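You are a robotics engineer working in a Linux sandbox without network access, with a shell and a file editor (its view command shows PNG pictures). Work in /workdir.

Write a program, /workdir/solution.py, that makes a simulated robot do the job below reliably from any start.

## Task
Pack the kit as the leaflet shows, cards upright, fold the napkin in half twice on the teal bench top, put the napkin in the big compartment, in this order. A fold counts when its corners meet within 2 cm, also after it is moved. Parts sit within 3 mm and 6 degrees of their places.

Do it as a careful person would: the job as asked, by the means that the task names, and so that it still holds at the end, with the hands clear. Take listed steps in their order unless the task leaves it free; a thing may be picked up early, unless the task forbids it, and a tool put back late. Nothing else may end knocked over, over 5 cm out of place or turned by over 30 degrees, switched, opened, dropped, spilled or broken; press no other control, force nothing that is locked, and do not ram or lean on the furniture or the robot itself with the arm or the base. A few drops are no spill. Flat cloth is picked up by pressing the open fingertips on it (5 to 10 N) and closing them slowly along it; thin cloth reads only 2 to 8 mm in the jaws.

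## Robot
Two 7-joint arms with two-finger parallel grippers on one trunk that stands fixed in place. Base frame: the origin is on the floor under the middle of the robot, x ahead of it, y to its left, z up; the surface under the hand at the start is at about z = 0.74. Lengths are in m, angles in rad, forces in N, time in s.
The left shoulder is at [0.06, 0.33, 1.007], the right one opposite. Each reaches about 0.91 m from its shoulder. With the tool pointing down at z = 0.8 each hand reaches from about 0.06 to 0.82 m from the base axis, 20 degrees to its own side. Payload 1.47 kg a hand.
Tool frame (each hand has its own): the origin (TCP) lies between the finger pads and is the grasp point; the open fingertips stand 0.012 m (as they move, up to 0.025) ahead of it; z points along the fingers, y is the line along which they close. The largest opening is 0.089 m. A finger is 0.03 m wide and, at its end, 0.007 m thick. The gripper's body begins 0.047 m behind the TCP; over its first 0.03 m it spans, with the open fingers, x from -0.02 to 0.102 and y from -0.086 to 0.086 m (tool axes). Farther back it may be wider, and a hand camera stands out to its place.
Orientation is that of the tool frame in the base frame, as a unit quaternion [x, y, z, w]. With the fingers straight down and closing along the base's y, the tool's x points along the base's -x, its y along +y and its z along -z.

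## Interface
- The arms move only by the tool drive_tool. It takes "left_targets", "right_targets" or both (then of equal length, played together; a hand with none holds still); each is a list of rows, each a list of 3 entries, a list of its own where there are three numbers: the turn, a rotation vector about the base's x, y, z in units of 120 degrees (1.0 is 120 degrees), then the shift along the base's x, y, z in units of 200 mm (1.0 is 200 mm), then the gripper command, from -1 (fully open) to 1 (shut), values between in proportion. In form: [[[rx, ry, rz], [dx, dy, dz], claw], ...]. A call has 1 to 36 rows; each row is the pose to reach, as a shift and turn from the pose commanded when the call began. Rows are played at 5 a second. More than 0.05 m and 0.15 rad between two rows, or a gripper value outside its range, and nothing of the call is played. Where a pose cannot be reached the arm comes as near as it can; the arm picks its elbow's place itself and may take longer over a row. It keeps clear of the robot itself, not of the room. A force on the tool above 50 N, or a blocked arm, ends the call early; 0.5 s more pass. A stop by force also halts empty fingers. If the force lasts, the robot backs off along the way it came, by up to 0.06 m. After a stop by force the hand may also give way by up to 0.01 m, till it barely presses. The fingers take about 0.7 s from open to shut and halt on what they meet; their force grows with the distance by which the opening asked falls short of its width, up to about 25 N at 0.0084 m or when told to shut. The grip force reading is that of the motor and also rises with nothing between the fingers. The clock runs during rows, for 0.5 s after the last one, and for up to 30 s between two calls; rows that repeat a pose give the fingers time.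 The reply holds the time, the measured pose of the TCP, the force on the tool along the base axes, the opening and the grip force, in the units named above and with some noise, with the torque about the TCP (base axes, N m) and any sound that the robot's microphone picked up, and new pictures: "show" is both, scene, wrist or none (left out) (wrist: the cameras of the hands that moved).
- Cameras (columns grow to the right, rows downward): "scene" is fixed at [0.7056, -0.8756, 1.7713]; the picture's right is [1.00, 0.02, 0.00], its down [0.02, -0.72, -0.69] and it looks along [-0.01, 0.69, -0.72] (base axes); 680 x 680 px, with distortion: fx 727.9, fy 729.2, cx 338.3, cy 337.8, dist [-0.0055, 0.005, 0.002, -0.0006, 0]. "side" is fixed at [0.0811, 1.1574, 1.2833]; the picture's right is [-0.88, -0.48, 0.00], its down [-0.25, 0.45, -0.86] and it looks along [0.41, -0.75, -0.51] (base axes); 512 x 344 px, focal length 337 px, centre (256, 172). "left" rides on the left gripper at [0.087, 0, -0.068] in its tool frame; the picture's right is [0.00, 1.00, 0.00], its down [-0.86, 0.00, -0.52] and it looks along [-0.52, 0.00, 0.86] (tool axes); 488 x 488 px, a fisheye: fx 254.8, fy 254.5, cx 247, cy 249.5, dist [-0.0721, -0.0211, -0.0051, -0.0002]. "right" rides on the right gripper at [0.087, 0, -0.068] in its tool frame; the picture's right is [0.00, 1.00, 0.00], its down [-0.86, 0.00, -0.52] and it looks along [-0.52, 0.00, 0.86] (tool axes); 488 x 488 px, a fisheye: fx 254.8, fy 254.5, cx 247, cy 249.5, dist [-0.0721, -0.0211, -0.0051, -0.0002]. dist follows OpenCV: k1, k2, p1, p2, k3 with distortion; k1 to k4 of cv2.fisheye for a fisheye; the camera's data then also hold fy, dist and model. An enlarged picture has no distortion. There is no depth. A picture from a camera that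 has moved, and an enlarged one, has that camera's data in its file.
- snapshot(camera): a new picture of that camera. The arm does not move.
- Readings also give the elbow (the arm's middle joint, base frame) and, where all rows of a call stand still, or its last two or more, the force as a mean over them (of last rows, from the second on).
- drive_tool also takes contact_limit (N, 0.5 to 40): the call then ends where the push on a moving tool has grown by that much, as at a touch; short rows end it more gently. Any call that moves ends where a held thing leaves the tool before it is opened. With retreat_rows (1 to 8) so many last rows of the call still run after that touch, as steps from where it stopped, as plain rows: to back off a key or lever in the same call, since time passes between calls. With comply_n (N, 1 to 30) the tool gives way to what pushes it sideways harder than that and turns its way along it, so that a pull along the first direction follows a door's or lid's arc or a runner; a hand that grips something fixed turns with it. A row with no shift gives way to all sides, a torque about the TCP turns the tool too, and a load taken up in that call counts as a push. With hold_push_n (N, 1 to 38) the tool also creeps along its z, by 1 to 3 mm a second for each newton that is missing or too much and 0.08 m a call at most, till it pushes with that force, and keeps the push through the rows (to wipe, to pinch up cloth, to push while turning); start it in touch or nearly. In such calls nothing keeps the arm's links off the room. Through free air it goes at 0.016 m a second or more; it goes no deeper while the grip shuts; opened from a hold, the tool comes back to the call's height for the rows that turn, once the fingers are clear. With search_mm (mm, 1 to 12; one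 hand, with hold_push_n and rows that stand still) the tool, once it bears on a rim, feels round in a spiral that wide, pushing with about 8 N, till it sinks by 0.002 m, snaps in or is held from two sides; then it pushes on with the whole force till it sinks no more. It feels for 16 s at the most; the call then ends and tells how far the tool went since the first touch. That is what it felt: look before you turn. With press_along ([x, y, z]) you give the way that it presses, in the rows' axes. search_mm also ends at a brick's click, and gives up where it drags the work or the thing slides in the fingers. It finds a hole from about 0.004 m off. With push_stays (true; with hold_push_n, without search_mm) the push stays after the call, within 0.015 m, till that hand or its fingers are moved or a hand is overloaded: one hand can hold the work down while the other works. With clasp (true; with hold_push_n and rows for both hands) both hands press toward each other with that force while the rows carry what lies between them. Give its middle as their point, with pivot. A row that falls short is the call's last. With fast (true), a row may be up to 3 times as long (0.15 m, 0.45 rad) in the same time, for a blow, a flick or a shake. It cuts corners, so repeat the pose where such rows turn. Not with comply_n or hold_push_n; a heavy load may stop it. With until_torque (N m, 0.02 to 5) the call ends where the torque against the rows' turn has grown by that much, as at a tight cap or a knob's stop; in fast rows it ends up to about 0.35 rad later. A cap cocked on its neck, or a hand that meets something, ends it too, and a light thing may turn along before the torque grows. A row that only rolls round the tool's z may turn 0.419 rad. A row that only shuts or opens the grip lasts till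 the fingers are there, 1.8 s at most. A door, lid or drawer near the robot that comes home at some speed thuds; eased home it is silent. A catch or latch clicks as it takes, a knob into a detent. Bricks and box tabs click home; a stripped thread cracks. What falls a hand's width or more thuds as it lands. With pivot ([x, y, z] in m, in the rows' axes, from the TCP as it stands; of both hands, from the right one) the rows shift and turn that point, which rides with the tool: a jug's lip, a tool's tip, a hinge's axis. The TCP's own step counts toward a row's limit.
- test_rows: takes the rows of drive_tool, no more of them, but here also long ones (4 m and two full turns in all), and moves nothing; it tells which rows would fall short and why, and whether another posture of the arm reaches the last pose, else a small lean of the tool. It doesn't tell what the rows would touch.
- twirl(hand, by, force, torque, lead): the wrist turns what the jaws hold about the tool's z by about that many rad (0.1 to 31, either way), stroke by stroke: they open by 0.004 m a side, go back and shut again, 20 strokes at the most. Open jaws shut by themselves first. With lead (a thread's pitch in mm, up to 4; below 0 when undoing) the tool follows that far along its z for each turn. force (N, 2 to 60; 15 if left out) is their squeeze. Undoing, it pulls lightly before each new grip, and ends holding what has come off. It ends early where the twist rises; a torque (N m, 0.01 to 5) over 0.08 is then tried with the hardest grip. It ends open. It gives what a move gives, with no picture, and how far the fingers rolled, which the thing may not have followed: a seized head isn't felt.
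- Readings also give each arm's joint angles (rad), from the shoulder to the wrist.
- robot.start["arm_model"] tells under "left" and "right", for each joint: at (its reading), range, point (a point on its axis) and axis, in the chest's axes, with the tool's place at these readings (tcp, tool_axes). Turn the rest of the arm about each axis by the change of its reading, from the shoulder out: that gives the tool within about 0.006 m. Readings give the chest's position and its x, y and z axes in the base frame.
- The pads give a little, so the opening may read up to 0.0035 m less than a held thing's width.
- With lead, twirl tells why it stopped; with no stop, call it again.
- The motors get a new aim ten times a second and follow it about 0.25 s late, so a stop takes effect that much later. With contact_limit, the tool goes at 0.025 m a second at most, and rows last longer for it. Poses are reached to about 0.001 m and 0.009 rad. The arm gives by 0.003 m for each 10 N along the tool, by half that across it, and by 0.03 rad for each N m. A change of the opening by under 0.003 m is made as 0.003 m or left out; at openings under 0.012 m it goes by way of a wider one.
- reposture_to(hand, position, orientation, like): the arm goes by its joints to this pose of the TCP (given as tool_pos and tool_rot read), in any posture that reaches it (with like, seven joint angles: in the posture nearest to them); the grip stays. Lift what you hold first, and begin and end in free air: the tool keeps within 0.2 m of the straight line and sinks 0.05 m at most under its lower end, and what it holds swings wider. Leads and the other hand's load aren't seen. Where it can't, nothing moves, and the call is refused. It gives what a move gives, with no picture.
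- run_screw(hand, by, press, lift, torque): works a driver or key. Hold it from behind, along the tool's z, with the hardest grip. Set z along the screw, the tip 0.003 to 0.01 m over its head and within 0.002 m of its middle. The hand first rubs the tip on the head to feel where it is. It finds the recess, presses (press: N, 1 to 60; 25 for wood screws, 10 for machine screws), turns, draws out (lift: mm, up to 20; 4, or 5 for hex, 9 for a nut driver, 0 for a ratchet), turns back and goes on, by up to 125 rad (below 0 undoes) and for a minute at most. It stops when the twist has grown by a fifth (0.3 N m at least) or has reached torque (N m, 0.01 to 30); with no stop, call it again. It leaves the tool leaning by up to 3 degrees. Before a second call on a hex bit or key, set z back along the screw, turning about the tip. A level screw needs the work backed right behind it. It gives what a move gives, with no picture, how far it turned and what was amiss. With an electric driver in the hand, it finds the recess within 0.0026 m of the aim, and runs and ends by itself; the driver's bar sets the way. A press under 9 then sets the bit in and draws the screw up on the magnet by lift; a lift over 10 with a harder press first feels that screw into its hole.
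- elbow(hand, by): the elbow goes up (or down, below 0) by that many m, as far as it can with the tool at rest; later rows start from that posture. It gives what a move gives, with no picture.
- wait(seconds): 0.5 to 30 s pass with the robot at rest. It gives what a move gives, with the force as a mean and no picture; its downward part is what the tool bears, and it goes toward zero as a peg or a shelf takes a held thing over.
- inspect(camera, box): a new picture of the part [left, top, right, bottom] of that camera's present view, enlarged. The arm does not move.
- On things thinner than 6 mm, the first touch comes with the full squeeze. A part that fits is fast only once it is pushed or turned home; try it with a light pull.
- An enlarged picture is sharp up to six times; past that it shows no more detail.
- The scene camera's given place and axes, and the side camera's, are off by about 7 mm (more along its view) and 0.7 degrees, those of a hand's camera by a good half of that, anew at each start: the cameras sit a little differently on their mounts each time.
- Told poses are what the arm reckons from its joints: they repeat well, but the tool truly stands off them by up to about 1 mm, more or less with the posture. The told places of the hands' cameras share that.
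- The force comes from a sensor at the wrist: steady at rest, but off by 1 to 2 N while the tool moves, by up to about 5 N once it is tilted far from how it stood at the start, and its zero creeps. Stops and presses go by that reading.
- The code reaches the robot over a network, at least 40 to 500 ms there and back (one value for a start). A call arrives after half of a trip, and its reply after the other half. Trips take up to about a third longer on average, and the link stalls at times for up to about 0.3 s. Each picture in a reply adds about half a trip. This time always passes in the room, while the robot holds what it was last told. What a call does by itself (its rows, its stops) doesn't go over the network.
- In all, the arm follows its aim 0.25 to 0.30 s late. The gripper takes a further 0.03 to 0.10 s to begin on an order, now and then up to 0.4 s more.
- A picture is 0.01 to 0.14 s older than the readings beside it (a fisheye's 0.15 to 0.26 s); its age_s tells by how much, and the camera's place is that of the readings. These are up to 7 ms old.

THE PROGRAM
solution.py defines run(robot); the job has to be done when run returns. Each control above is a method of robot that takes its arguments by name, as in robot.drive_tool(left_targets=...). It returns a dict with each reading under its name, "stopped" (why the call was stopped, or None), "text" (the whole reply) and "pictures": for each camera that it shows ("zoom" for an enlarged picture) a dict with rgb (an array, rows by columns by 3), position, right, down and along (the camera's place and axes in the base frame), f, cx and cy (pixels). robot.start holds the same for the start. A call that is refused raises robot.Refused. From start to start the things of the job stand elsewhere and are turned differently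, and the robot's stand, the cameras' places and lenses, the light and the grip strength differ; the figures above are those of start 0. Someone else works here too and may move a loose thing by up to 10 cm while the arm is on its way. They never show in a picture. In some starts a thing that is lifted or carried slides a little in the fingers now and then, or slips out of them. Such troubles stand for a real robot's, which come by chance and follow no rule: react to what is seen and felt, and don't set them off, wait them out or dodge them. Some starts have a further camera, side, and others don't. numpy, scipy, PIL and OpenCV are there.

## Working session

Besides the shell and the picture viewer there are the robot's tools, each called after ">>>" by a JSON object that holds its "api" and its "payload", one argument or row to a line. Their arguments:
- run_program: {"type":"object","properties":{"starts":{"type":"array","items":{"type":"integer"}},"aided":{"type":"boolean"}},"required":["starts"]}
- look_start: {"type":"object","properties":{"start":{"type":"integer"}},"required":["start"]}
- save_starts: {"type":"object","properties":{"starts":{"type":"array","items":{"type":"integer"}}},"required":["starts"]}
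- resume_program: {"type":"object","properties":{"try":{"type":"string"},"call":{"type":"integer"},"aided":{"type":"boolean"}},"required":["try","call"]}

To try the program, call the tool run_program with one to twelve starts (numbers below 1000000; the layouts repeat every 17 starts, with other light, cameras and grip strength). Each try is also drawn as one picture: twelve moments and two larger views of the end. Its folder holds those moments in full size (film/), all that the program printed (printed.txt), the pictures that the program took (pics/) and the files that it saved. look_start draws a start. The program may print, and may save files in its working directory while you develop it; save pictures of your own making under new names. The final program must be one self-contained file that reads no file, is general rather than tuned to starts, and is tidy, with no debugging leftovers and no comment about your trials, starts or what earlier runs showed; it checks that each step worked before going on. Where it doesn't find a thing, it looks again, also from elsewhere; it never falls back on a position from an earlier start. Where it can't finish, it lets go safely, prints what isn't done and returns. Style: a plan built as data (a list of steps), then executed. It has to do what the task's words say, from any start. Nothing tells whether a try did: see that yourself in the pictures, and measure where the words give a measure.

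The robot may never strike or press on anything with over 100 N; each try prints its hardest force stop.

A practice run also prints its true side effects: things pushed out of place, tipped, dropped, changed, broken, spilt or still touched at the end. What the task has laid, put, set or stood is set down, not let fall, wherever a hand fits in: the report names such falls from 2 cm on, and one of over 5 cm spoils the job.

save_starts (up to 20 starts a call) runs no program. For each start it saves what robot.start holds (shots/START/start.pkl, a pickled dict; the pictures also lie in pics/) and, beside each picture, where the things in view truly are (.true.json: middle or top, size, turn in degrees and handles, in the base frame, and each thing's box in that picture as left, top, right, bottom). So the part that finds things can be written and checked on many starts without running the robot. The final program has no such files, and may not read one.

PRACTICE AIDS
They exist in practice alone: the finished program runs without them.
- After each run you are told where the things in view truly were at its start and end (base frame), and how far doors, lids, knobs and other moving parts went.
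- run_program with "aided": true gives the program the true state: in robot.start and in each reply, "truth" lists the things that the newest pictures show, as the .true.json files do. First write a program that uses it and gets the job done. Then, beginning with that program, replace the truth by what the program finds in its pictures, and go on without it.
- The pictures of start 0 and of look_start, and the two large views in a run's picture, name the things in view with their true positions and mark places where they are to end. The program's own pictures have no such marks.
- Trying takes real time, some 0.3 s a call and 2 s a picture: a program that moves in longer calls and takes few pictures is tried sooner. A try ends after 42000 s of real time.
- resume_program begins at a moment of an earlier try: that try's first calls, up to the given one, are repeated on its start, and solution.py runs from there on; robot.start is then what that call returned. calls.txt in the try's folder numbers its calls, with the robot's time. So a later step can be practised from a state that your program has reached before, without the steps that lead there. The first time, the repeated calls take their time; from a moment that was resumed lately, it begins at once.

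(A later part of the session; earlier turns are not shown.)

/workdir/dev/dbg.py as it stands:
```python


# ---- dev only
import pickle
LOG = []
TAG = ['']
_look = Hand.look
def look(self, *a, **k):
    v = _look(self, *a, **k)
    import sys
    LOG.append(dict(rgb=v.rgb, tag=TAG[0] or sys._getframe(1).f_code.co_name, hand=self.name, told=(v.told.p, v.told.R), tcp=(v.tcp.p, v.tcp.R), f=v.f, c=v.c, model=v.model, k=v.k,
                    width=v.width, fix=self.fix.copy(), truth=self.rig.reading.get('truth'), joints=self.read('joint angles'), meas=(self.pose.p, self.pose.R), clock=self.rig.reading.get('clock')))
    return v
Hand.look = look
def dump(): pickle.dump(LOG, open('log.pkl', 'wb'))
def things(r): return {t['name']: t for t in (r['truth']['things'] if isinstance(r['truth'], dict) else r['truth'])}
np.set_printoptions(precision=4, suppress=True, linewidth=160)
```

View /tmp/m1.png

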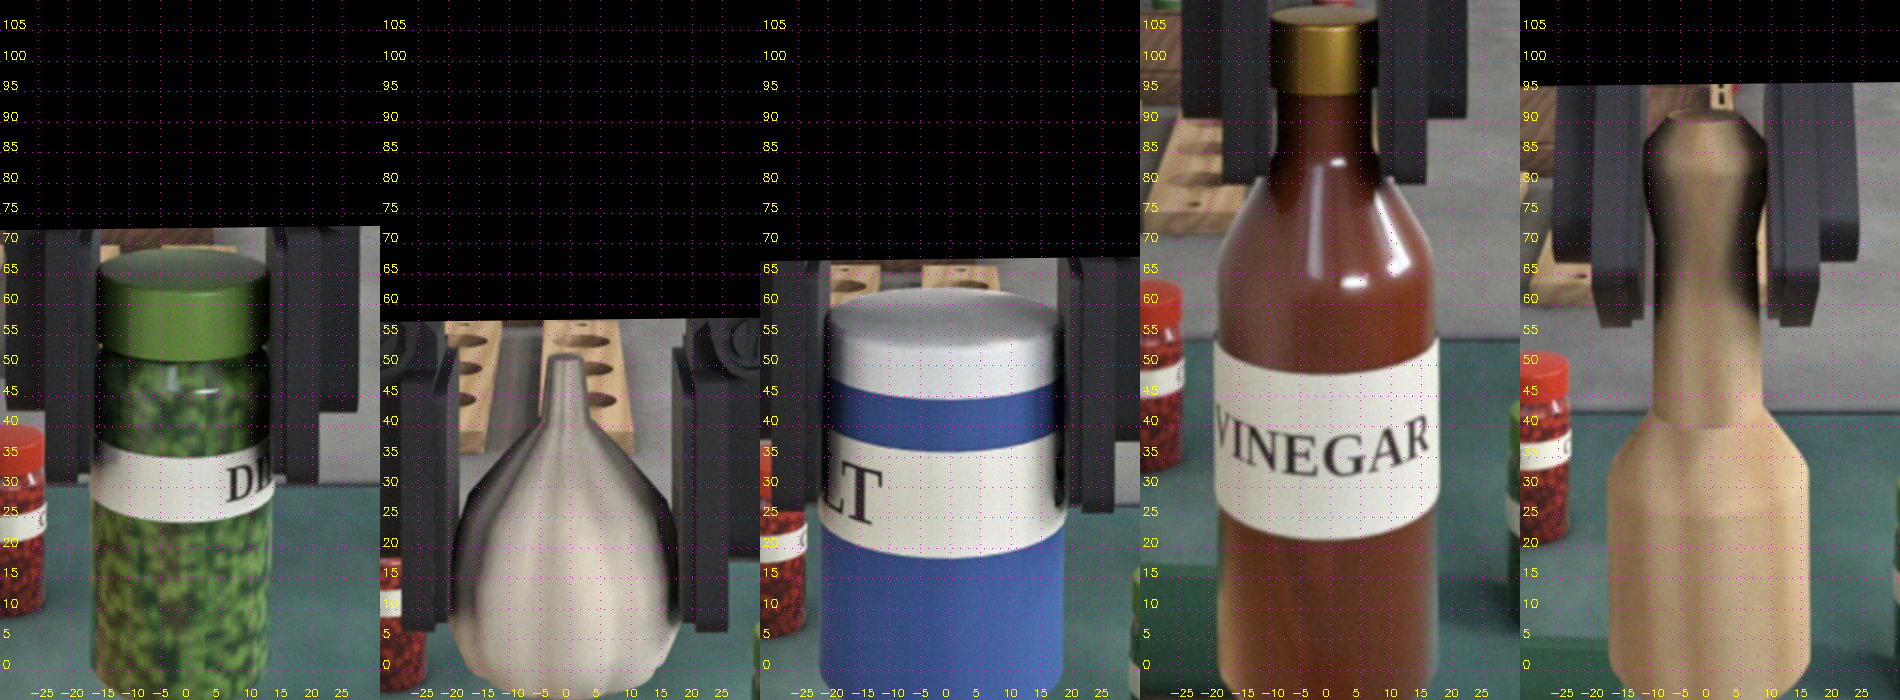

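```bash
cd /workdir && ls -la . dev runs && cat b.sh && cat dev/p0_base.py
```

```text
.:
total 76
drwxr-xr-x  8 agent agent  4096 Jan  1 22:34 .
drwxr-xr-x 22 root  root   4096 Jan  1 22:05 ..
drwxr-xr-x  2 agent agent  4096 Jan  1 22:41 __pycache__
-rwxr-xr-x  1 agent agent   154 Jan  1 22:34 b.sh
drwxr-xr-x  2 agent agent  4096 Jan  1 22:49 dev
drwxr-xr-x  2 agent agent  4096 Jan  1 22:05 pics
drwxr-xr-x 18 agent agent  4096 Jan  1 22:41 runs
drwxr-xr-x 19 agent agent  4096 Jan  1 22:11 shots
-rw-r--r--  1 agent agent 29674 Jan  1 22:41 solution.py
drwxr-xr-x  3 agent agent  4096 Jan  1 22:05 start0
-rw-r--r--  1 agent agent   579 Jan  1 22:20 tools_montage.py

dev:
total 92
drwxr-xr-x 2 agent agent 4096 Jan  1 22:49 .
drwxr-xr-x 8 agent agent 4096 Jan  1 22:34 ..
-rw-r--r-- 1 agent agent 1478 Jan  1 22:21 base.py
-rw-r--r-- 1 agent agent 5502 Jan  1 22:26 core.py
-rw-r--r-- 1 agent agent  780 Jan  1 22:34 dbg.py
-rw-r--r-- 1 agent agent 2532 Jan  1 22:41 e1.py
-rw-r--r-- 1 agent agent 2532 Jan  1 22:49 e_calib.py
-rw-r--r-- 1 agent agent 7382 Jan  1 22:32 fitgeo.py
-rw-r--r-- 1 agent agent 1645 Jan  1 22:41 fix006.pkl
-rw-r--r-- 1 agent agent 1532 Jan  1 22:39 lib.py
-rw-r--r-- 1 agent agent 7135 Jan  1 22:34 p0_base.py
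-rw-r--r-- 1 agent agent 4522 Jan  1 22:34 p1_hand.py
-rw-r--r-- 1 agent agent 9589 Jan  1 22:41 p2_edges.py
-rw-r--r-- 1 agent agent 5116 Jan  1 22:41 p3_kit.py
-rw-r--r-- 1 agent agent 1565 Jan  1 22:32 rect.py
-rw-r--r-- 1 agent agent 1426 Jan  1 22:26 show.py

runs:
total 72
drwxr-xr-x 18 agent agent 4096 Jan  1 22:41 .
drwxr-xr-x  8 agent agent 4096 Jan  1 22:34 ..
drwxr-xr-x  4 agent agent 4096 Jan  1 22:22 002_start0
drwxr-xr-x  4 agent agent 4096 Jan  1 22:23 003_start0
drwxr-xr-x  4 agent agent 4096 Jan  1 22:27 004_start0
drwxr-xr-x  4 agent agent 4096 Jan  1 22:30 005_start0
drwxr-xr-x  4 agent agent 4096 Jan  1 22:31 005_start4
drwxr-xr-x  4 agent agent 4096 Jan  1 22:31 005_start7
drwxr-xr-x  4 agent agent 4096 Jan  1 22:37 006_start0
drwxr-xr-x  4 agent agent 4096 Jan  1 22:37 006_start1
drwxr-xr-x  4 agent agent 4096 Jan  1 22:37 006_start2
drwxr-xr-x  4 agent agent 4096 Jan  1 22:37 006_start3
drwxr-xr-x  4 agent agent 4096 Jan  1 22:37 006_start4
drwxr-xr-x  4 agent agent 4096 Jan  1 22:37 006_start5
drwxr-xr-x  4 agent agent 4096 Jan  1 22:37 006_start6
drwxr-xr-x  4 agent agent 4096 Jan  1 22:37 006_start7
drwxr-xr-x  4 agent agent 4096 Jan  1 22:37 006_start8
drwxr-xr-x  4 agent agent 4096 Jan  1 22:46 007_start7
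#!/bin/bash
# dev build: parts + debug hooks + experiment
cd /workdir; cat dev/p[0-9]_*.py dev/dbg.py $1 > solution.py; python3 -m py_compile solution.py
import cv2
import numpy as np
from scipy.spatial.transform import Rotation

HANDS = ('left', 'right')
BENCH = 0.74
MM = 0.001
UP = np.array([0.0, 0.0, 1.0])
EYE = np.array([0.087, 0.0, -0.068])      # the hand camera in the tool frame
GAZE = np.array([-0.516, 0.0, 0.857])     # its line of sight
OPEN = 0.0887
rad = np.radians
norm = np.linalg.norm


class Trouble(Exception):
    """A step that cannot be finished."""


# ---------------------------------------------------------------- geometry

def turn(vector):
    return cv2.Rodrigues(np.array(vector, float))[0]


def turn_of(matrix):
    return Rotation.from_matrix(matrix).as_rotvec()


def wrap(angle, period=2 * np.pi):
    return (angle + period / 2) % period - period / 2


def heading(angle):
    return np.array([np.cos(angle), np.sin(angle), 0.0])


def bearing(vector):
    return np.arctan2(vector[1], vector[0])


def unit(vectors):
    return vectors / (norm(vectors, axis=-1, keepdims=True) + 1e-12)


class Pose:
    """A place and an attitude; pose @ other chains two, pose(points) maps points."""

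    def __init__(self, p=(0, 0, 0), R=np.eye(3)):
        self.p, self.R = np.array(p, float), np.array(R, float)

    def __matmul__(self, other):
        return Pose(self(other.p), self.R @ other.R)

    def __call__(self, points):
        return np.asarray(points, float) @ self.R.T + self.p

    def __add__(self, shift):
        return Pose(self.p + shift, self.R)

    def inv(self):
        return Pose(-self.p @ self.R, self.R.T)

    def nudged(self, x):
        """Shifted by x[:3] and turned by x[3:], both in its own axes."""
        return self @ Pose(x[:3], turn(x[3:6]))

    def at_height(self, z):
        return Pose([self.p[0], self.p[1], z], self.R)

    def toward(self, other, share):
        return Pose(self.p + share * (other.p - self.p), turn(share * turn_of(other.R @ self.R.T)) @ self.R)

    def gap(self, other):
        return norm(other.p - self.p), norm(turn_of(other.R @ self.R.T))

    @property
    def yaw(self):
        return bearing(self.R[:, 0])


def upright(p, yaw=0.0):
    return Pose(p, turn([0, 0, yaw]))


def tool(p, yaw, tilt=0.0):
    """A tool pose: the camera stands out toward yaw, and the fingers lean that way by tilt."""
    return Pose(p, turn([0, 0, yaw]) @ turn([0, -tilt, 0]) @ np.diag([1.0, -1.0, -1.0]))


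def viewpoint(target, yaw, tilt, distance):
    """The tool pose whose camera looks straight at the target."""
    R = tool(target, yaw, tilt).R
    return Pose(np.asarray(target) - R @ (GAZE * distance + EYE), R)


def corners(low, high):
    return np.array([[x, y, z] for x in (low[0], high[0]) for y in (low[1], high[1]) for z in (low[2], high[2])])


# ---------------------------------------------------------------- cameras

class View:
    """A picture, its lens, and the poses of the camera and of the hand that took it."""

    def __init__(self, data, hand=None, tcp=None, width=OPEN):
        self.rgb = data['rgb']
        u, _, vt = np.linalg.svd(np.array([data['right'], data['down'], data['along']], float).T)
        self.told = self.eye = Pose(data['position'], u @ vt)
        self.f = np.array([data['f'], data.get('fy', data['f'])])
        self.c = np.array([data['cx'], data['cy']]) - 0.5
        self.model, self.k = data.get('model'), data.get('dist')
        self.hand, self.tcp, self.width = hand, tcp, width

    def bend(self, angle):
        a2 = angle * angle
        return angle * (1 + a2 * (self.k[0] + a2 * (self.k[1] + a2 * (self.k[2] + a2 * self.k[3]))))

    def project(self, points, eye=None):
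        eye = eye or self.eye
        local = (np.asarray(points, float) - eye.p) @ eye.R
        xy, z = local[..., :2], local[..., 2:]
        if self.model == 'fisheye':
            r = norm(xy, axis=-1, keepdims=True) + 1e-12
            return xy / r * self.bend(np.minimum(np.arctan2(r, z), 1.35)) * self.f + self.c
        return xy / np.maximum(z, 1e-4) * self.f + self.c

    def inside(self, pixels, margin=3):
        ok = (pixels.min(-1) > margin) & (pixels[..., 0] < self.rgb.shape[1] - 1 - margin)
        ok &= pixels[..., 1] < self.rgb.shape[0] - 1 - margin
        return ok & (norm(pixels - self.c, axis=-1) < 236 - margin) if self.model == 'fisheye' else ok


def sample(image, pixels):
    """The image's values at an array of pixel positions."""
    flat = np.clip(pixels, -9, 9000).reshape(-1, 2).astype(np.float32)
    count = len(flat)
    flat = np.concatenate([flat, np.zeros((-count % 1024 or 1024, 2), np.float32)]).reshape(-1, 1024, 2)
    values = cv2.remap(image, flat, None, cv2.INTER_LINEAR)
    return values.reshape(-1, *image.shape[2:])[:count].reshape(*pixels.shape[:-1], *image.shape[2:])


# ---------------------------------------------------------------- arms

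class Linkage:
    """The joints of one arm, to tell which poses it reaches and in which posture."""

    def __init__(self, model, chest):
        self.zero = np.array(model['at'])
        self.limits = np.array(model['range'])
        self.points = chest(model['point'])
        self.axes = unit(np.array(model['axis'])) @ chest.R.T
        self.tcp = chest @ Pose(model['tcp'], np.array(model['tool_axes']).T)
        self.shoulder = self.points[0]

    def forward(self, joints):
        """The tool's pose, and the points and axes of the joints."""
        R, p, points, axes = np.eye(3), np.zeros(3), [], []
        for point, axis, angle in zip(self.points, self.axes, joints - self.zero):
            points.append(R @ point + p)
            axes.append(R @ axis)
            R = R @ turn(axis * angle)
            p = points[-1] - R @ point
        return Pose(p, R) @ self.tcp, np.array(points), np.array(axes)

    def spare(self, pose):
        """How much reach is left at this pose, with the wrist on the shoulder's side."""
        way = self.shoulder - pose([0, 0, -0.247])
        along = way @ pose.R[:, 2]
        return 0.649 - np.hypot(along, norm(way - along * pose.R[:, 2]) - 0.076)

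    def azimuth(self, point):
        return bearing(np.asarray(point) - self.shoulder)

    def posture(self, pose):
        """Joint angles for the pose with the elbow up and the wrist unflipped, or None."""
        start = self.azimuth(pose.p)
        joints = np.array([start * self.axes[0, 2], 0.2, 0, 1.6, 0, 1.2, 0])
        weights = np.array([1, 1, 0.6, 1, 0.6, 1, 1.5])
        for step in range(70):
            now, points, axes = self.forward(joints)
            error = np.concatenate([pose.p - now.p, 0.3 * turn_of(pose.R @ now.R.T)])
            if step > 35 and norm(error) < 1e-4:
                inside = (joints > self.limits[:, 0] + 0.12) & (joints < self.limits[:, 1] - 0.12)
                return joints if inside.all() else None
            J = np.vstack([np.cross(axes, now.p - points).T, 0.3 * axes.T]) * weights
            inverse = J.T @ np.linalg.inv(J @ J.T + 2e-4 * np.eye(6))
            wish = -0.3 * joints * [0, 0, 1, 0, 1, 0, 0] * (step < 35)
            change = weights * (inverse @ (error - J @ wish) + wish)
            joints = joints + change * min(1, 0.3 / (abs(change).max() + 1e-9))
        return None
```

```bash
cd /workdir && cat dev/p1_hand.py dev/p2_edges.py
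```

```text
class Hand:
    """One arm with its gripper and camera."""

    def __init__(self, rig, name):
        start = rig.robot.start
        self.rig, self.robot, self.name = rig, rig.robot, name
        chest = Pose(start['chest position'], np.array(start['chest axes']).T)
        self.arm = Linkage(start['arm_model'][name], chest)
        self.side = 1 if name == 'left' else -1
        self.rest = tool([0.42, 0.45 * self.side, 1.06], 0.2 * self.side, 0.15)
        self.claw = -1.0
        self.lens = View(start['pictures'][name])
        self.mount = self.pose.inv() @ self.lens.told
        self.fix = np.zeros(6)

    def read(self, what):
        return np.array(self.rig.reading[f'{self.name}_{what}'])

    @property
    def pose(self):
        return Pose(self.read('tool_pos'), Rotation.from_quat(self.read('tool_rot')).as_matrix())

    @property
    def width(self):
        return float(self.read('gripper_width'))

    @staticmethod
    def row(start, pose, claw):
        return [(turn_of(pose.R @ start.R.T) / rad(120)).tolist(), ((pose.p - start.p) / 0.2).tolist(), float(claw)]

    def play(self, poses, claws=None, start=None, **options):
        """Drives through the poses, one a row; tells why it ended early, if it did."""
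        claws = [self.claw] * len(poses) if claws is None else list(claws)
        start = start or self.pose
        for first in range(0, len(poses), 36):
            part = slice(first, first + 36)
            rows = [self.row(start, pose, claw) for pose, claw in zip(poses[part], claws[part])]
            reply = self.rig.note(self.robot.drive_tool(**{self.name + '_targets': rows}, **options))
            start, self.claw = poses[part][-1], claws[part][-1]
            short = [str(value) for key, value in reply.items() if 'out of reach' in key]
            if reply['stopped'] or short:
                return reply['stopped'] or 'out of reach: ' + short[0]
        return None

    @staticmethod
    def between(start, goals, pace):
        """Poses from start through the goals, at most pace apart, easing in and out of each leg."""
        poses = []
        for goal in goals:
            length, angle = start.gap(goal)
            count = int(np.ceil(1.2 * max(length / pace, angle / min(0.14, 5 * pace), 1e-6)))
            shares = np.arange(1, count + 1) / count
            poses += [start.toward(goal, s - 0.2 * np.sin(2 * np.pi * s) / (2 * np.pi)) for s in shares]
            start = goal
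        return poses

    def move(self, *goals, pace=0.045, hold=0, start=None, **options):
        start = start or self.pose
        return self.play(self.between(start, goals, pace) + [goals[-1]] * hold, start=start, **options)

    def grip(self, width):
        """Sets the opening; a width of 0 squeezes with the full force."""
        claw = float(np.clip(1 - 2 * width / 0.0893, -1, 1))
        return self.play([self.pose] * 2, [claw] * 2)

    def reposture(self, pose):
        joints = self.arm.posture(pose)
        if joints is None:
            return False
        try:
            self.rig.note(self.robot.reposture_to(
                hand=self.name, position=pose.p.tolist(), like=joints.tolist(),
                orientation=Rotation.from_matrix(pose.R).as_quat().tolist()))
        except self.robot.Refused:
            return False
        return True

    def look(self, points=None, pad=5):
        """A new picture from this hand: the whole fisheye, or enlarged round the points."""
        if points is None:
            data = self.rig.note(self.robot.snapshot(camera=self.name))['pictures'][self.name]
        else:
            pixels = self.lens.project(points, (self.pose @ self.mount).nudged(self.fix))
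            middle = np.clip((pixels.min(0) + pixels.max(0)) / 2, 60, 428)
            half = np.clip(np.ptp(pixels, axis=0).max() / 2 + pad, 30, 150)
            box = np.clip([middle - half, middle + half], 0, 488).ravel().astype(int).tolist()
            data = self.rig.note(self.robot.inspect(camera=self.name, box=box))['pictures']['zoom']
        view = View(data, self, None, self.width)
        view.tcp = view.told @ self.mount.inv()
        view.eye = view.told.nudged(self.fix)
        return view


class Rig:
    """The robot with its latest readings."""

    def __init__(self, robot):
        self.robot, self.reading = robot, dict(robot.start)
        self.left, self.right = self.hands = [Hand(self, name) for name in HANDS]

    def note(self, reply):
        self.reading.update(reply)
        return reply


# ---------------------------------------------------------------- fitting outlines to pictures

def edge(a, b, outward, sign=0, step=0.004):
    """Rows of point, tangent, outward direction and sign (+1: brighter outward, 0: either)."""
    a, b = np.array(a, float), np.array(b, float)
    count = max(2, int(norm(b - a) / step))
    points = a + (b - a) * ((np.arange(count) + 0.5) / count)[:, None]
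    return np.hstack([points, np.tile([*unit(b - a), *outward, sign], (count, 1))])


def ring(centre, radius, sign=0, count=28):
    angles = (np.arange(count) + 0.3) * 2 * np.pi / count
    out = np.stack([np.cos(angles), np.sin(angles), 0 * angles], 1)
    return np.hstack([centre + radius * out, np.cross(UP, out), out, np.full((count, 1), sign)])


def gripper_mask(view):
    """The pixels that the hand's own fingers and body may cover."""
    half = view.width / 2
    tip = fingertip(view.width) + 0.0015
    lumps = [corners([-0.04, -0.05, -0.09], [0.022, 0.05, -0.042])]
    for side in (-1, 1):
        lumps += [corners([-0.0165, half - 0.001, tip - 0.04], [0.0165, half + 0.0082, tip]) * [1, side, 1],
                  corners([-0.012, half, tip - 0.05], [0.012, half + 0.014, tip - 0.018]) * [1, side, 1],
                  corners([-0.02, half - 0.002, -0.06], [0.02, half + 0.03, tip - 0.036]) * [1, side, 1]]
    return cover(view, [view.tcp(lump) for lump in lumps])


def fingertip(width):
    """How far the fingertips stand ahead of the TCP."""
    return np.sqrt(0.055 ** 2 - (width / 2 - 0.01) ** 2) - 0.031


def cover(view, lumps, mask=None):
    """Marks the pixels covered by convex lumps, each given by its corners."""
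    mask = np.zeros(view.rgb.shape[:2], np.uint8) if mask is None else mask
    for lump in lumps:
        lump = np.vstack([lump, (lump + np.roll(lump, 1, 0)) / 2, (lump + np.roll(lump, 2, 0)) / 2])
        ahead = (lump - view.eye.p) @ view.eye.R[:, 2] > 0.01
        if ahead.sum() > 2:
            pixels = np.clip(view.project(lump[ahead]), -4000, 4000)
            cv2.fillConvexPoly(mask, cv2.convexHull(pixels.round().astype(np.int32)), 1)
    return mask


def across(view, rows, eye, mask):
    """The rows of an outline that can be seen, with their pixels, normals and pixels per metre."""
    pixels = view.project(rows[:, :3], eye)
    along = unit(view.project(rows[:, :3] + 1e-4 * rows[:, 3:6], eye) - pixels)
    normals = along[:, ::-1] * [-1, 1]
    outward = ((view.project(rows[:, :3] + 1e-4 * rows[:, 6:9], eye) - pixels) * normals).sum(1)
    normals *= np.where(outward < 0, -1, 1)[:, None]
    seen = view.inside(pixels, 5) & (sample(mask, pixels) == 0) & ((rows[:, :3] - eye.p) @ eye.R[:, 2] > 0.02)
    scale = view.f[0] / np.median(norm(rows[:, :3] - eye.p, axis=1)) if len(rows) else 1.0
    return rows[seen], pixels[seen], normals[seen], scale


def contrast(change, signs):
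    """The strength of an edge from the change of colour over it."""
    either = norm(change, axis=-1) / np.sqrt(3)
    return np.where(signs == 0, either, signs * change.mean(-1))


def trace(view, rows, eye, mask, reach):
    """Looks for the picture's edge within reach (m) of each point of the outline."""
    rows, pixels, normals, scale = across(view, rows, eye, mask)
    reach = max(reach * scale, 2.5)
    step = max(0.5, reach / 16)
    image = cv2.GaussianBlur(view.rgb.astype(np.float32), (0, 0), max(0.7, step))
    offsets = np.arange(-int(reach / step) - 2, int(reach / step) + 3) * step
    line = pixels[:, None] + normals[:, None] * offsets[:, None]
    sideways = 1.5 * normals[:, None, ::-1] * [-1, 1]
    colours = sum(sample(image, line + k * sideways) for k in (-1, 0, 1)) / 3
    change = (colours[:, 3:] - colours[:, :-3]) * 120 / (colours[:, 3:] + colours[:, :-3] + 60).mean(-1, keepdims=True)
    strength = contrast(change, rows[:, 9:10])
    offsets = (offsets[3:] + offsets[:-3]) / 2
    peaks = strength[:, 1:-1] * (strength[:, 1:-1] >= np.maximum(strength[:, :-2], strength[:, 2:]))
    best = (np.sqrt(np.maximum(peaks, 0)) * np.exp(-(offsets[1:-1] / reach) ** 2)).argmax(1) + 1
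    a, b, c = (strength[np.arange(len(best)), best + k] for k in (-1, 0, 1))
    shift = offsets[best] + step * np.clip((a - c) / np.minimum(2 * (a - 2 * b + c), -1e-6), -1, 1)
    weight = np.clip((b - 2.5) / 5, 0, 1) * (b >= np.maximum(a, c))
    return rows[:, :3], pixels + normals * shift[:, None], normals, weight, scale


def fit(terms, spread, reaches, start=None):
    """Finds the small changes x that lay outlines onto the edges in pictures.

    A term is (view, mask, outline, eye): eye(x) is the camera's pose in the outline's frame, and
    outline(eye) the rows to look for. spread tells how far each entry of x may be from zero.
    Returns x, the share of the outlines that was met, and how many points were in view.
    """
    spread = np.array(spread, float)
    x = np.zeros(len(spread)) if start is None else np.array(start, float)
    for reach in reaches:
        marks = [trace(view, outline(eye(x)), eye(x), mask, reach) for view, mask, outline, eye in terms]
        weights = np.concatenate([mark[3] for mark in marks])
        scales = np.concatenate([np.full(len(mark[3]), mark[4]) for mark in marks])
        if len(weights) < 8:
            return x, 0.0, len(weights)

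        def misses(x):
            return np.concatenate([((view.project(mark[0], eye(x)) - mark[1]) * mark[2]).sum(1)
                                   for (view, _, _, eye), mark in zip(terms, marks)])

        miss = misses(x)
        J = np.stack([(misses(x + 1e-5 * e) - miss) / 1e-5 for e in np.eye(len(x))], 1)
        change = np.zeros(len(x))
        for softness in (1, 0.5, 0.25, 0.25):
            w = weights / (1 + ((miss + J @ change) / np.maximum(0.6, softness * reach * scales)) ** 2) ** 2
            change = -np.linalg.solve(J.T @ (J * w[:, None]) + np.diag(spread ** -2), J.T @ (w * miss) + x / spread ** 2)
        x = x + change
    met = (weights > 0.2) & (abs(miss + J @ change) < np.maximum(1.0, 0.0005 * scales))
    return x, met.mean(), len(met)


# ---------------------------------------------------------------- colours

def tones(view):
    """Each pixel's redness, blueness and brightness in logarithms, relative to the bench top."""
    logs = np.log(cv2.GaussianBlur(view.rgb.astype(np.float32), (0, 0), 0.7) + 10)
    tone = np.dstack([logs[..., 0] - logs[..., 1], logs[..., 2] - logs[..., 1], logs.mean(2)])
    spots = tone[::4, ::4].reshape(-1, 3)
    teal = spots[(spots[:, 0] < -0.2) & (spots[:, 1] > -0.22)]
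    return tone - (np.median(teal, 0) if len(teal) > 50 else np.median(spots, 0))


def likeness(tone, colour):
    """From 0 to 1, how well the tones agree with a colour given as ranges."""
    low, high = np.array(colour).T
    return np.exp(-((np.maximum(0, np.maximum(low - tone, tone - high)) / [0.07, 0.07, 0.14]) ** 2).sum(-1))


class Chart:
    """What several views show over a part of the bench, as maps at chosen heights."""

    def __init__(self, views, low, high, cell=0.003):
        self.cell = cell
        xs, ys = (np.arange(low[k], high[k], cell) for k in (0, 1))
        self.grid = np.stack([*np.meshgrid(xs, ys, indexing='ij'), np.full((len(xs), len(ys)), BENCH)], -1)
        self.views = [(view, tones(view), gripper_mask(view)) for view in views]
        self.layers = {}

    def layer(self, height, colour):
        """How much the views agree that each cell at this height has the colour."""
        if height not in self.layers:
            self.layers[height] = []
            for view, tone, mask in self.views:
                pixels = view.project(self.grid + height * UP)
                seen = view.inside(pixels) & (sample(mask, pixels) == 0)
                self.layers[height].append((sample(tone, pixels), seen))
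        votes = sum(likeness(tone, colour) * seen for tone, seen in self.layers[height])
        count = sum(seen for _, seen in self.layers[height])
        return ((votes / np.maximum(count, 1.15)) ** 2).astype(np.float32)

    def stencil(self, size, yaw):
        """Averages over a disc (one size) or rectangle (two), less a band round it."""
        reach = int((norm(size) / 2 + 0.02) / self.cell)
        spots = np.stack(np.meshgrid(*[np.arange(-reach, reach + 1) * self.cell] * 2, indexing='ij'), -1)
        if len(size) == 1:
            beyond = norm(spots, axis=-1) - size[0] / 2
        else:
            beyond = (abs(spots @ turn([0, 0, yaw])[:2, :2]) - np.array(size) / 2).max(-1)
        inner = np.clip(0.5 - beyond / self.cell, 0, 1)
        band = (beyond > 0.003) & (beyond < 0.013)
        return (inner / inner.sum() - band / band.sum()).astype(np.float32)

    def guesses(self, patches, count, allowed=None):
        """The likeliest poses of a thing with these patches (height, colour, size), with their scores."""
        yaws = [0.0] if len(patches[0][2]) == 1 else rad(np.arange(-90, 90, 3))
        maps = [self.layer(height, colour) for height, colour, _ in patches]
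        scores = np.array([sum(cv2.filter2D(layer, -1, self.stencil(patch[2], yaw), borderType=cv2.BORDER_CONSTANT)
                               for layer, patch in zip(maps, patches)) / len(maps) for yaw in yaws])
        best = scores.max(0) * (1 if allowed is None else allowed)
        found = []
        for _ in range(count):
            cell = np.unravel_index(best.argmax(), best.shape)
            found.append((upright(self.grid[cell], yaws[scores[:, cell[0], cell[1]].argmax()]), float(best[cell])))
            best[norm(self.grid - self.grid[cell], axis=-1) < 0.02] = -1
        return found
```

```bash
cd /workdir && cat dev/p3_kit.py dev/e_calib.py dev/dbg.py dev/show.py dev/lib.py
```

```text
# ---------------------------------------------------------------- the kit

# Colours as ranges of redness, blueness and brightness relative to the bench top.
GREEN = ((0.0, 0.2), (-0.8, -0.38), (-0.1, 0.7))
YELLOW = ((0.38, 0.55), (-1.1, -0.55), (0.2, 0.8))
RED = ((0.85, 1.5), (-0.42, -0.12), (-0.35, 0.3))
BLACK = ((0.28, 0.4), (-0.05, 0.03), (-0.95, -0.25))
WHITE = ((0.22, 0.34), (-0.03, 0.04), (0.7, 1.1))
IVORY = ((0.27, 0.37), (-0.14, -0.07), (0.0, 0.9))
WOOD = ((0.4, 0.53), (-0.3, -0.19), (-0.15, 0.7))
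GOLD = ((0.42, 0.58), (-0.92, -0.62), (-0.55, 0.35))
AMBER = ((0.56, 0.9), (-0.6, -0.14), (-0.8, 0.05))
FOREST = ((-0.16, 0.08), (-0.23, -0.14), (-0.95, 0.1))
WALNUT = ((0.4, 0.56), (-0.18, -0.07), (-0.8, -0.15))

# The box's frame: x runs toward the holes, y to the left, and z starts on the bench.
FLOOR, TRAY, RIM, LEDGE = 0.006, 0.0222, 0.036, 0.0175
BACK_ROW, FRONT_ROW, PITCH = 0.1442, 0.0883, 0.053
HOLES = ([(BACK_ROW, (1.5 - k) * PITCH, r) for k, r in enumerate((0.021, 0.021, 0.019, 0.0175))]
         + [(FRONT_ROW, (1.5 - k) * PITCH, 0.016) for k in range(4)])
SLOT_LINE = -0.1729
SLOTS = ((0.0359, 0.0916, 0.004), (-0.0577, 0.0495, 0.005))     # middle, length, width
GUIDE_LINE = 0.0555
BAY = np.array([-0.055, 0.0, FLOOR])                            # the middle of the big compartment
BOX_PATCHES = [(0.03, WOOD, (0.346, 0.236))]


def box_rows():
    far, near, half, wall = 0.18, -0.1656, 0.11775, 0.0075
    rows = [ring([x, y, TRAY], r, 1) for x, y, r in HOLES]
    for x, out in ((far, 1), (near, -1)):
        rows += [edge([x, -0.114, RIM], [x, 0.114, RIM], [out, 0, 0], -1, 0.006),
                 edge([x - out * wall, -0.105, RIM], [x - out * wall, 0.105, RIM], [-out, 0, 0], -1, 0.006)]
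    for out in (-1, 1):
        rows.append(edge([near + 0.004, out * half, RIM], [far - 0.004, out * half, RIM], [0, out, 0], -1, 0.006))
        for y, length, width in SLOTS:
            x, end = SLOT_LINE + out * width / 2, y + out * length / 2
            rows += [edge([x, y - length / 2 + 0.002, LEDGE], [x, y + length / 2 - 0.002, LEDGE], [out, 0, 0], 1, 0.003),
                     edge([SLOT_LINE - 0.001, end, LEDGE], [SLOT_LINE + 0.001, end, LEDGE], [0, out, 0], 1, 0.0006)]
    return np.vstack(rows)


BOX_ROWS = box_rows()


def box_outline(eye):
    """The box's edges that stand out from this place: rims seen against what lies beyond, holes, slots."""
    points, sight = BOX_ROWS[:, :3], eye.p - BOX_ROWS[:, :3]
    at_rim = points + sight * ((RIM - points[:, 2]) / sight[:, 2])[:, None]
    rim = (points[:, 2] == RIM) & ((sight * BOX_ROWS[:, 6:9]).sum(1) < -0.005)
    hole = (points[:, 2] == TRAY) & (at_rim[:, 0] < 0.170) & (abs(at_rim[:, 1]) < 0.108)
    slot = (points[:, 2] == LEDGE) & (at_rim[:, 0] < -0.1675)
    return BOX_ROWS[rim | hole | slot]


def finger_rows(width):
    """The edges of the fingers against the background, in the tool frame."""
    half, tip = width / 2, 0.0187
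    rows = []
    for s in (-1, 1):
        rows += [edge([0.015, s * (half + 0.007), tip - 0.014], [0.015, s * (half + 0.007), tip - 0.001], [0, s, 0], 1, 0.0006),
                 edge([0.015, s * (half + 0.0026), tip], [0.015, s * (half + 0.0064), tip], [0, 0, 1], 1, 0.0002)]
    return np.vstack(rows)


def flat(x):
    """A change of (x, y, yaw) as a nudge of a pose."""
    return [x[0], x[1], 0, 0, 0, x[2]]


def find_box(view):
    """The box's pose from one wide picture, or None."""
    best = (0.45, None)
    mask = gripper_mask(view)
    for pose, _ in Chart([view], (0.2, -0.55), (1.0, 0.45), 0.005).guesses(BOX_PATCHES, 2):
        for half_turn in (0, np.pi):
            guess = pose.nudged(flat([0, 0, half_turn])).nudged(flat([-0.007, 0, 0]))
            term = (view, mask, box_outline, lambda x: guess.nudged(flat(x)).inv() @ view.eye.nudged(x[3:]))
            x, met, count = fit([term], [0.01, 0.01, 0.05] + [0.003] * 6, (0.012, 0.008, 0.005, 0.003))
            if met > best[0] and count > 150:
                best = (met, guess.nudged(flat(x)))
    return best[1]


def solve_mount(views, finger_view, box):
    """The camera's offset from its told place, the box's pose, and how well both outlines were met."""
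    def box_eye(k, view):
        return lambda x: box.nudged([*x[6:9], 0, 0, x[9]]).inv() @ view.told.nudged(x[:6] + x[10 + 6 * k:16 + 6 * k])

    spread = [0.005] * 3 + [0.007] * 3 + [0.01, 0.01, 0.0005, 0.03] + ([0.0003] * 3 + [0.0004] * 3) * len(views)
    terms = [(view, gripper_mask(view), box_outline, box_eye(k, view)) for k, view in enumerate(views)]
    x, _, _ = fit(terms, spread, (0.009, 0.007, 0.005, 0.003, 0.002))
    rows, clear = finger_rows(finger_view.width), np.zeros(finger_view.rgb.shape[:2], np.uint8)
    mount = finger_view.tcp.inv() @ finger_view.told
    terms.append((finger_view, clear, lambda eye: rows, lambda x: mount.nudged(x[:6])))
    x, met, _ = fit(terms, spread, (0.003, 0.002, 0.0015, 0.001), x)
    fingers_met = fit([(finger_view, clear, lambda eye: rows, lambda _: mount.nudged(x[:6]))], [1], [0.001])[1]
    return x[:6], box.nudged([*x[6:8], 0, 0, 0, x[9]]), min(met, fingers_met)
def calib(h):
    h.move(viewpoint([0.58, 0.15 * h.side, BENCH], -0.3 * h.side, rad(20), 0.45), hold=2); box = find_box(h.look())
    az = h.arm.azimuth(box.p); V = []
    for yaw, tilt, dist, du in ((0, 31, .36, -.04), (-50, 5, .3, -0.05), (50, 5, .3, -0.05), (0, 45, .3, 0.08), (0, 20, .22, -0.02)):
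        h.move(viewpoint(box([du, 0, 0.02]), az + rad(yaw), rad(tilt), dist), hold=2); V.append(h.look(box(corners([-.18, -.12, .02], [.18, .12, .03]))))
    h.grip(0.06); v = h.look(h.pose(corners([-.015, -.04, -.01], [.015, .04, .025])))
    h.fix, box, met = solve_mount(V, v, box); print(h.name, h.fix * 1000, met)
    h.move(h.rest); return box
def run(robot):
    rig = Rig(robot); T = things(robot.start); R, Lh = rig.right, rig.left
    for h in rig.hands: h.reposture(h.rest)
    calib(R); calib(Lh)
    Lh.move(tool([0.5, 0.25, 1.0], -np.pi / 2, rad(45))); Lh.move(tool([0.5, 0.2, 0.96], -np.pi / 2, rad(100)))
    for n, z, w in (('dill seed jar', .06, .03), ('garlic bulb', .036, .04), ('salt pot', .055, .04), ('vinegar bottle', .108, .018), ('wooden tamper', .085, .02)):
        c = np.array([*T[n]['centre'][:2], BENCH + z]); tilt = rad(30 if c[0] > .8 else 0); g = tool(c, R.arm.azimuth(c), tilt)
        R.move(g.at_height(0.93)); R.grip(w + 0.025); R.move(g + [0, 0, 0.07], hold=2)
        TAG[0] = 'pre ' + n; R.look(upright([*c[:2], BENCH])(corners([-.02, -.02, 0], [.02, .02, z])))
        R.move(g, pace=0.02); print(n, (R.pose.p - g.p) * 1000, end=' '); R.move(g); print((R.pose.p - g.p) * 1000, end=' ')
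        R.grip(0); print(R.width, R.read('finger_force'), R.read('contact_force'))
        pts = g.inv()(upright([*c[:2], BENCH])(corners([-.02, -.02, 0], [.02, .02, z])))
        TAG[0] = 'grip ' + n; R.look(R.pose(pts))
        R.move(g.at_height(0.97), tool([0.5, 0.0, 0.93 + z / 2], np.pi / 2, tilt), hold=2)
        TAG[0] = 'held ' + n; R.look(R.pose(pts))
        TAG[0] = 'side ' + n; Lh.look(R.pose(pts)); LOG[-1]['other'] = (R.pose.p, R.pose.R); LOG[-1]['z'] = z; LOG[-1]['tilt'] = tilt
        R.move(g.at_height(0.97), g + [0, 0, 0.01]); print(R.move(g + [0, 0, -0.004], contact_limit=3), (R.pose.p - g.p) * 1000, R.read('contact_force'))
        R.grip(w + 0.025); R.move(g.at_height(0.95))
    g = R.pose
    for d in ([.0003, 0, 0], [0, .0003, 0], [0, -.0006, 0], [-.0002, 0, .0005], [0.01, 0, 0], [-0.01, 0, 0]):
        a = R.pose; R.move(a + d); b = R.pose; robot_r = rig.note(robot.wait(seconds=1)); print(np.array(d) * 1000, (b.p - a.p) * 1000, (R.pose.p - a.p) * 1000)
    dump()


# ---- dev only
import pickle
LOG = []
TAG = ['']
_look = Hand.look
def look(self, *a, **k):
    v = _look(self, *a, **k)
    import sys
    LOG.append(dict(rgb=v.rgb, tag=TAG[0] or sys._getframe(1).f_code.co_name, hand=self.name, told=(v.told.p, v.told.R), tcp=(v.tcp.p, v.tcp.R), f=v.f, c=v.c, model=v.model, k=v.k,
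                    width=v.width, fix=self.fix.copy(), truth=self.rig.reading.get('truth'), joints=self.read('joint angles'), meas=(self.pose.p, self.pose.R), clock=self.rig.reading.get('clock')))
    return v
Hand.look = look
def dump(): pickle.dump(LOG, open('log.pkl', 'wb'))
def things(r): return {t['name']: t for t in (r['truth']['things'] if isinstance(r['truth'], dict) else r['truth'])}
np.set_printoptions(precision=4, suppress=True, linewidth=160)
import sys, pickle, glob, cv2, numpy as np
def last_run(k=-1): return sorted(glob.glob('/workdir/runs/*'))[k]
def load(run=None):
    run = run or last_run()
    if not str(run).startswith('/'): run = glob.glob('/workdir/runs/%03d_*' % int(run))[0]
    return pickle.load(open(glob.glob(run + '/**/log.pkl', recursive=True)[0], 'rb'))
def mont(ims, cols, out='/tmp/m1.png', size=488, labels=None):
    rows = (len(ims) + cols - 1) // cols
    M = np.zeros((rows * size, cols * size, 3), np.uint8)
    for k, i in enumerate(ims):
        if i.ndim == 2: i = np.dstack([i] * 3)
        s = size / max(i.shape[:2]); i = cv2.resize(np.ascontiguousarray(i.astype(np.uint8)), None, fx=s, fy=s, interpolation=cv2.INTER_AREA if s < 1 else cv2.INTER_CUBIC)[:size, :size].copy()
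        if labels: cv2.putText(i, str(labels[k]), (4, 16), 0, 0.55, (255, 0, 255), 2)
        M[k // cols * size:k // cols * size + i.shape[0], k % cols * size:k % cols * size + i.shape[1]] = i
    cv2.imwrite(out, M[..., ::-1])
if __name__ == '__main__':
    L = load(sys.argv[1] if len(sys.argv) > 1 and sys.argv[1] != '-' else None)
    idx = eval(sys.argv[2]) if len(sys.argv) > 2 else range(len(L))
    idx = [i for i in idx if i < len(L)]
    cols = int(sys.argv[3]) if len(sys.argv) > 3 else 4
    size = int(sys.argv[4]) if len(sys.argv) > 4 else 488
    mont([L[i]['rgb'] for i in idx], cols, size=size, labels=[f"{i} {L[i]['tag']}" for i in idx])
import sys, glob, pickle, time, json
sys.path.insert(0, '/workdir/dev')
from show import *
for _f in sorted(glob.glob('/workdir/dev/p[0-9]_*.py')): exec(compile(open(_f).read(), _f, 'exec'))
np.set_printoptions(precision=2, suppress=True, linewidth=170)
def mkview(l, fix=None):
    R = l['told'][1]
    v = View(dict(rgb=l['rgb'], position=l['told'][0], right=R[:, 0], down=R[:, 1], along=R[:, 2], f=l['f'][0], fy=l['f'][1], cx=l['c'][0] + .5, cy=l['c'][1] + .5, model=l['model'], dist=l['k']), None, Pose(*l['tcp']), l['width'])
    v.eye = v.told.nudged(l['fix'] if fix is None else fix); v.l = l
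    return v
def truth(start, cam='scene'):
    T = {}
    for f in glob.glob(f'/workdir/shots/{start % 17}/pics/*.true.json'):
        T.update({t['name']: t for t in json.load(open(f))['things']})
    return T
def tbox(T): return upright([*T['gift box']['centre'][:2], BENCH], rad(T['gift box']['yaw'] + 90))
def draw(view, rows, eye, mask=None, reach=0.001, k=2):
    im = cv2.resize(view.rgb, None, fx=k, fy=k, interpolation=cv2.INTER_CUBIC)
    mask = np.zeros(view.rgb.shape[:2], np.uint8) if mask is None else mask
    m = cv2.resize(mask, None, fx=k, fy=k); im[(m > 0) & (cv2.erode(m, np.ones((3, 3))) == 0)] = (0, 255, 255)
    P, px, n, w, sc = trace(view, rows, eye, mask, reach)
    for p in view.project(P, eye): cv2.circle(im, tuple(np.round((p + .5) * k - .5).astype(int)), 2, (0, 255, 0), -1)
    for p in px[w > 0.2]: cv2.circle(im, tuple(np.round((p + .5) * k - .5).astype(int)), 1, (255, 0, 0), -1)
    return im
```

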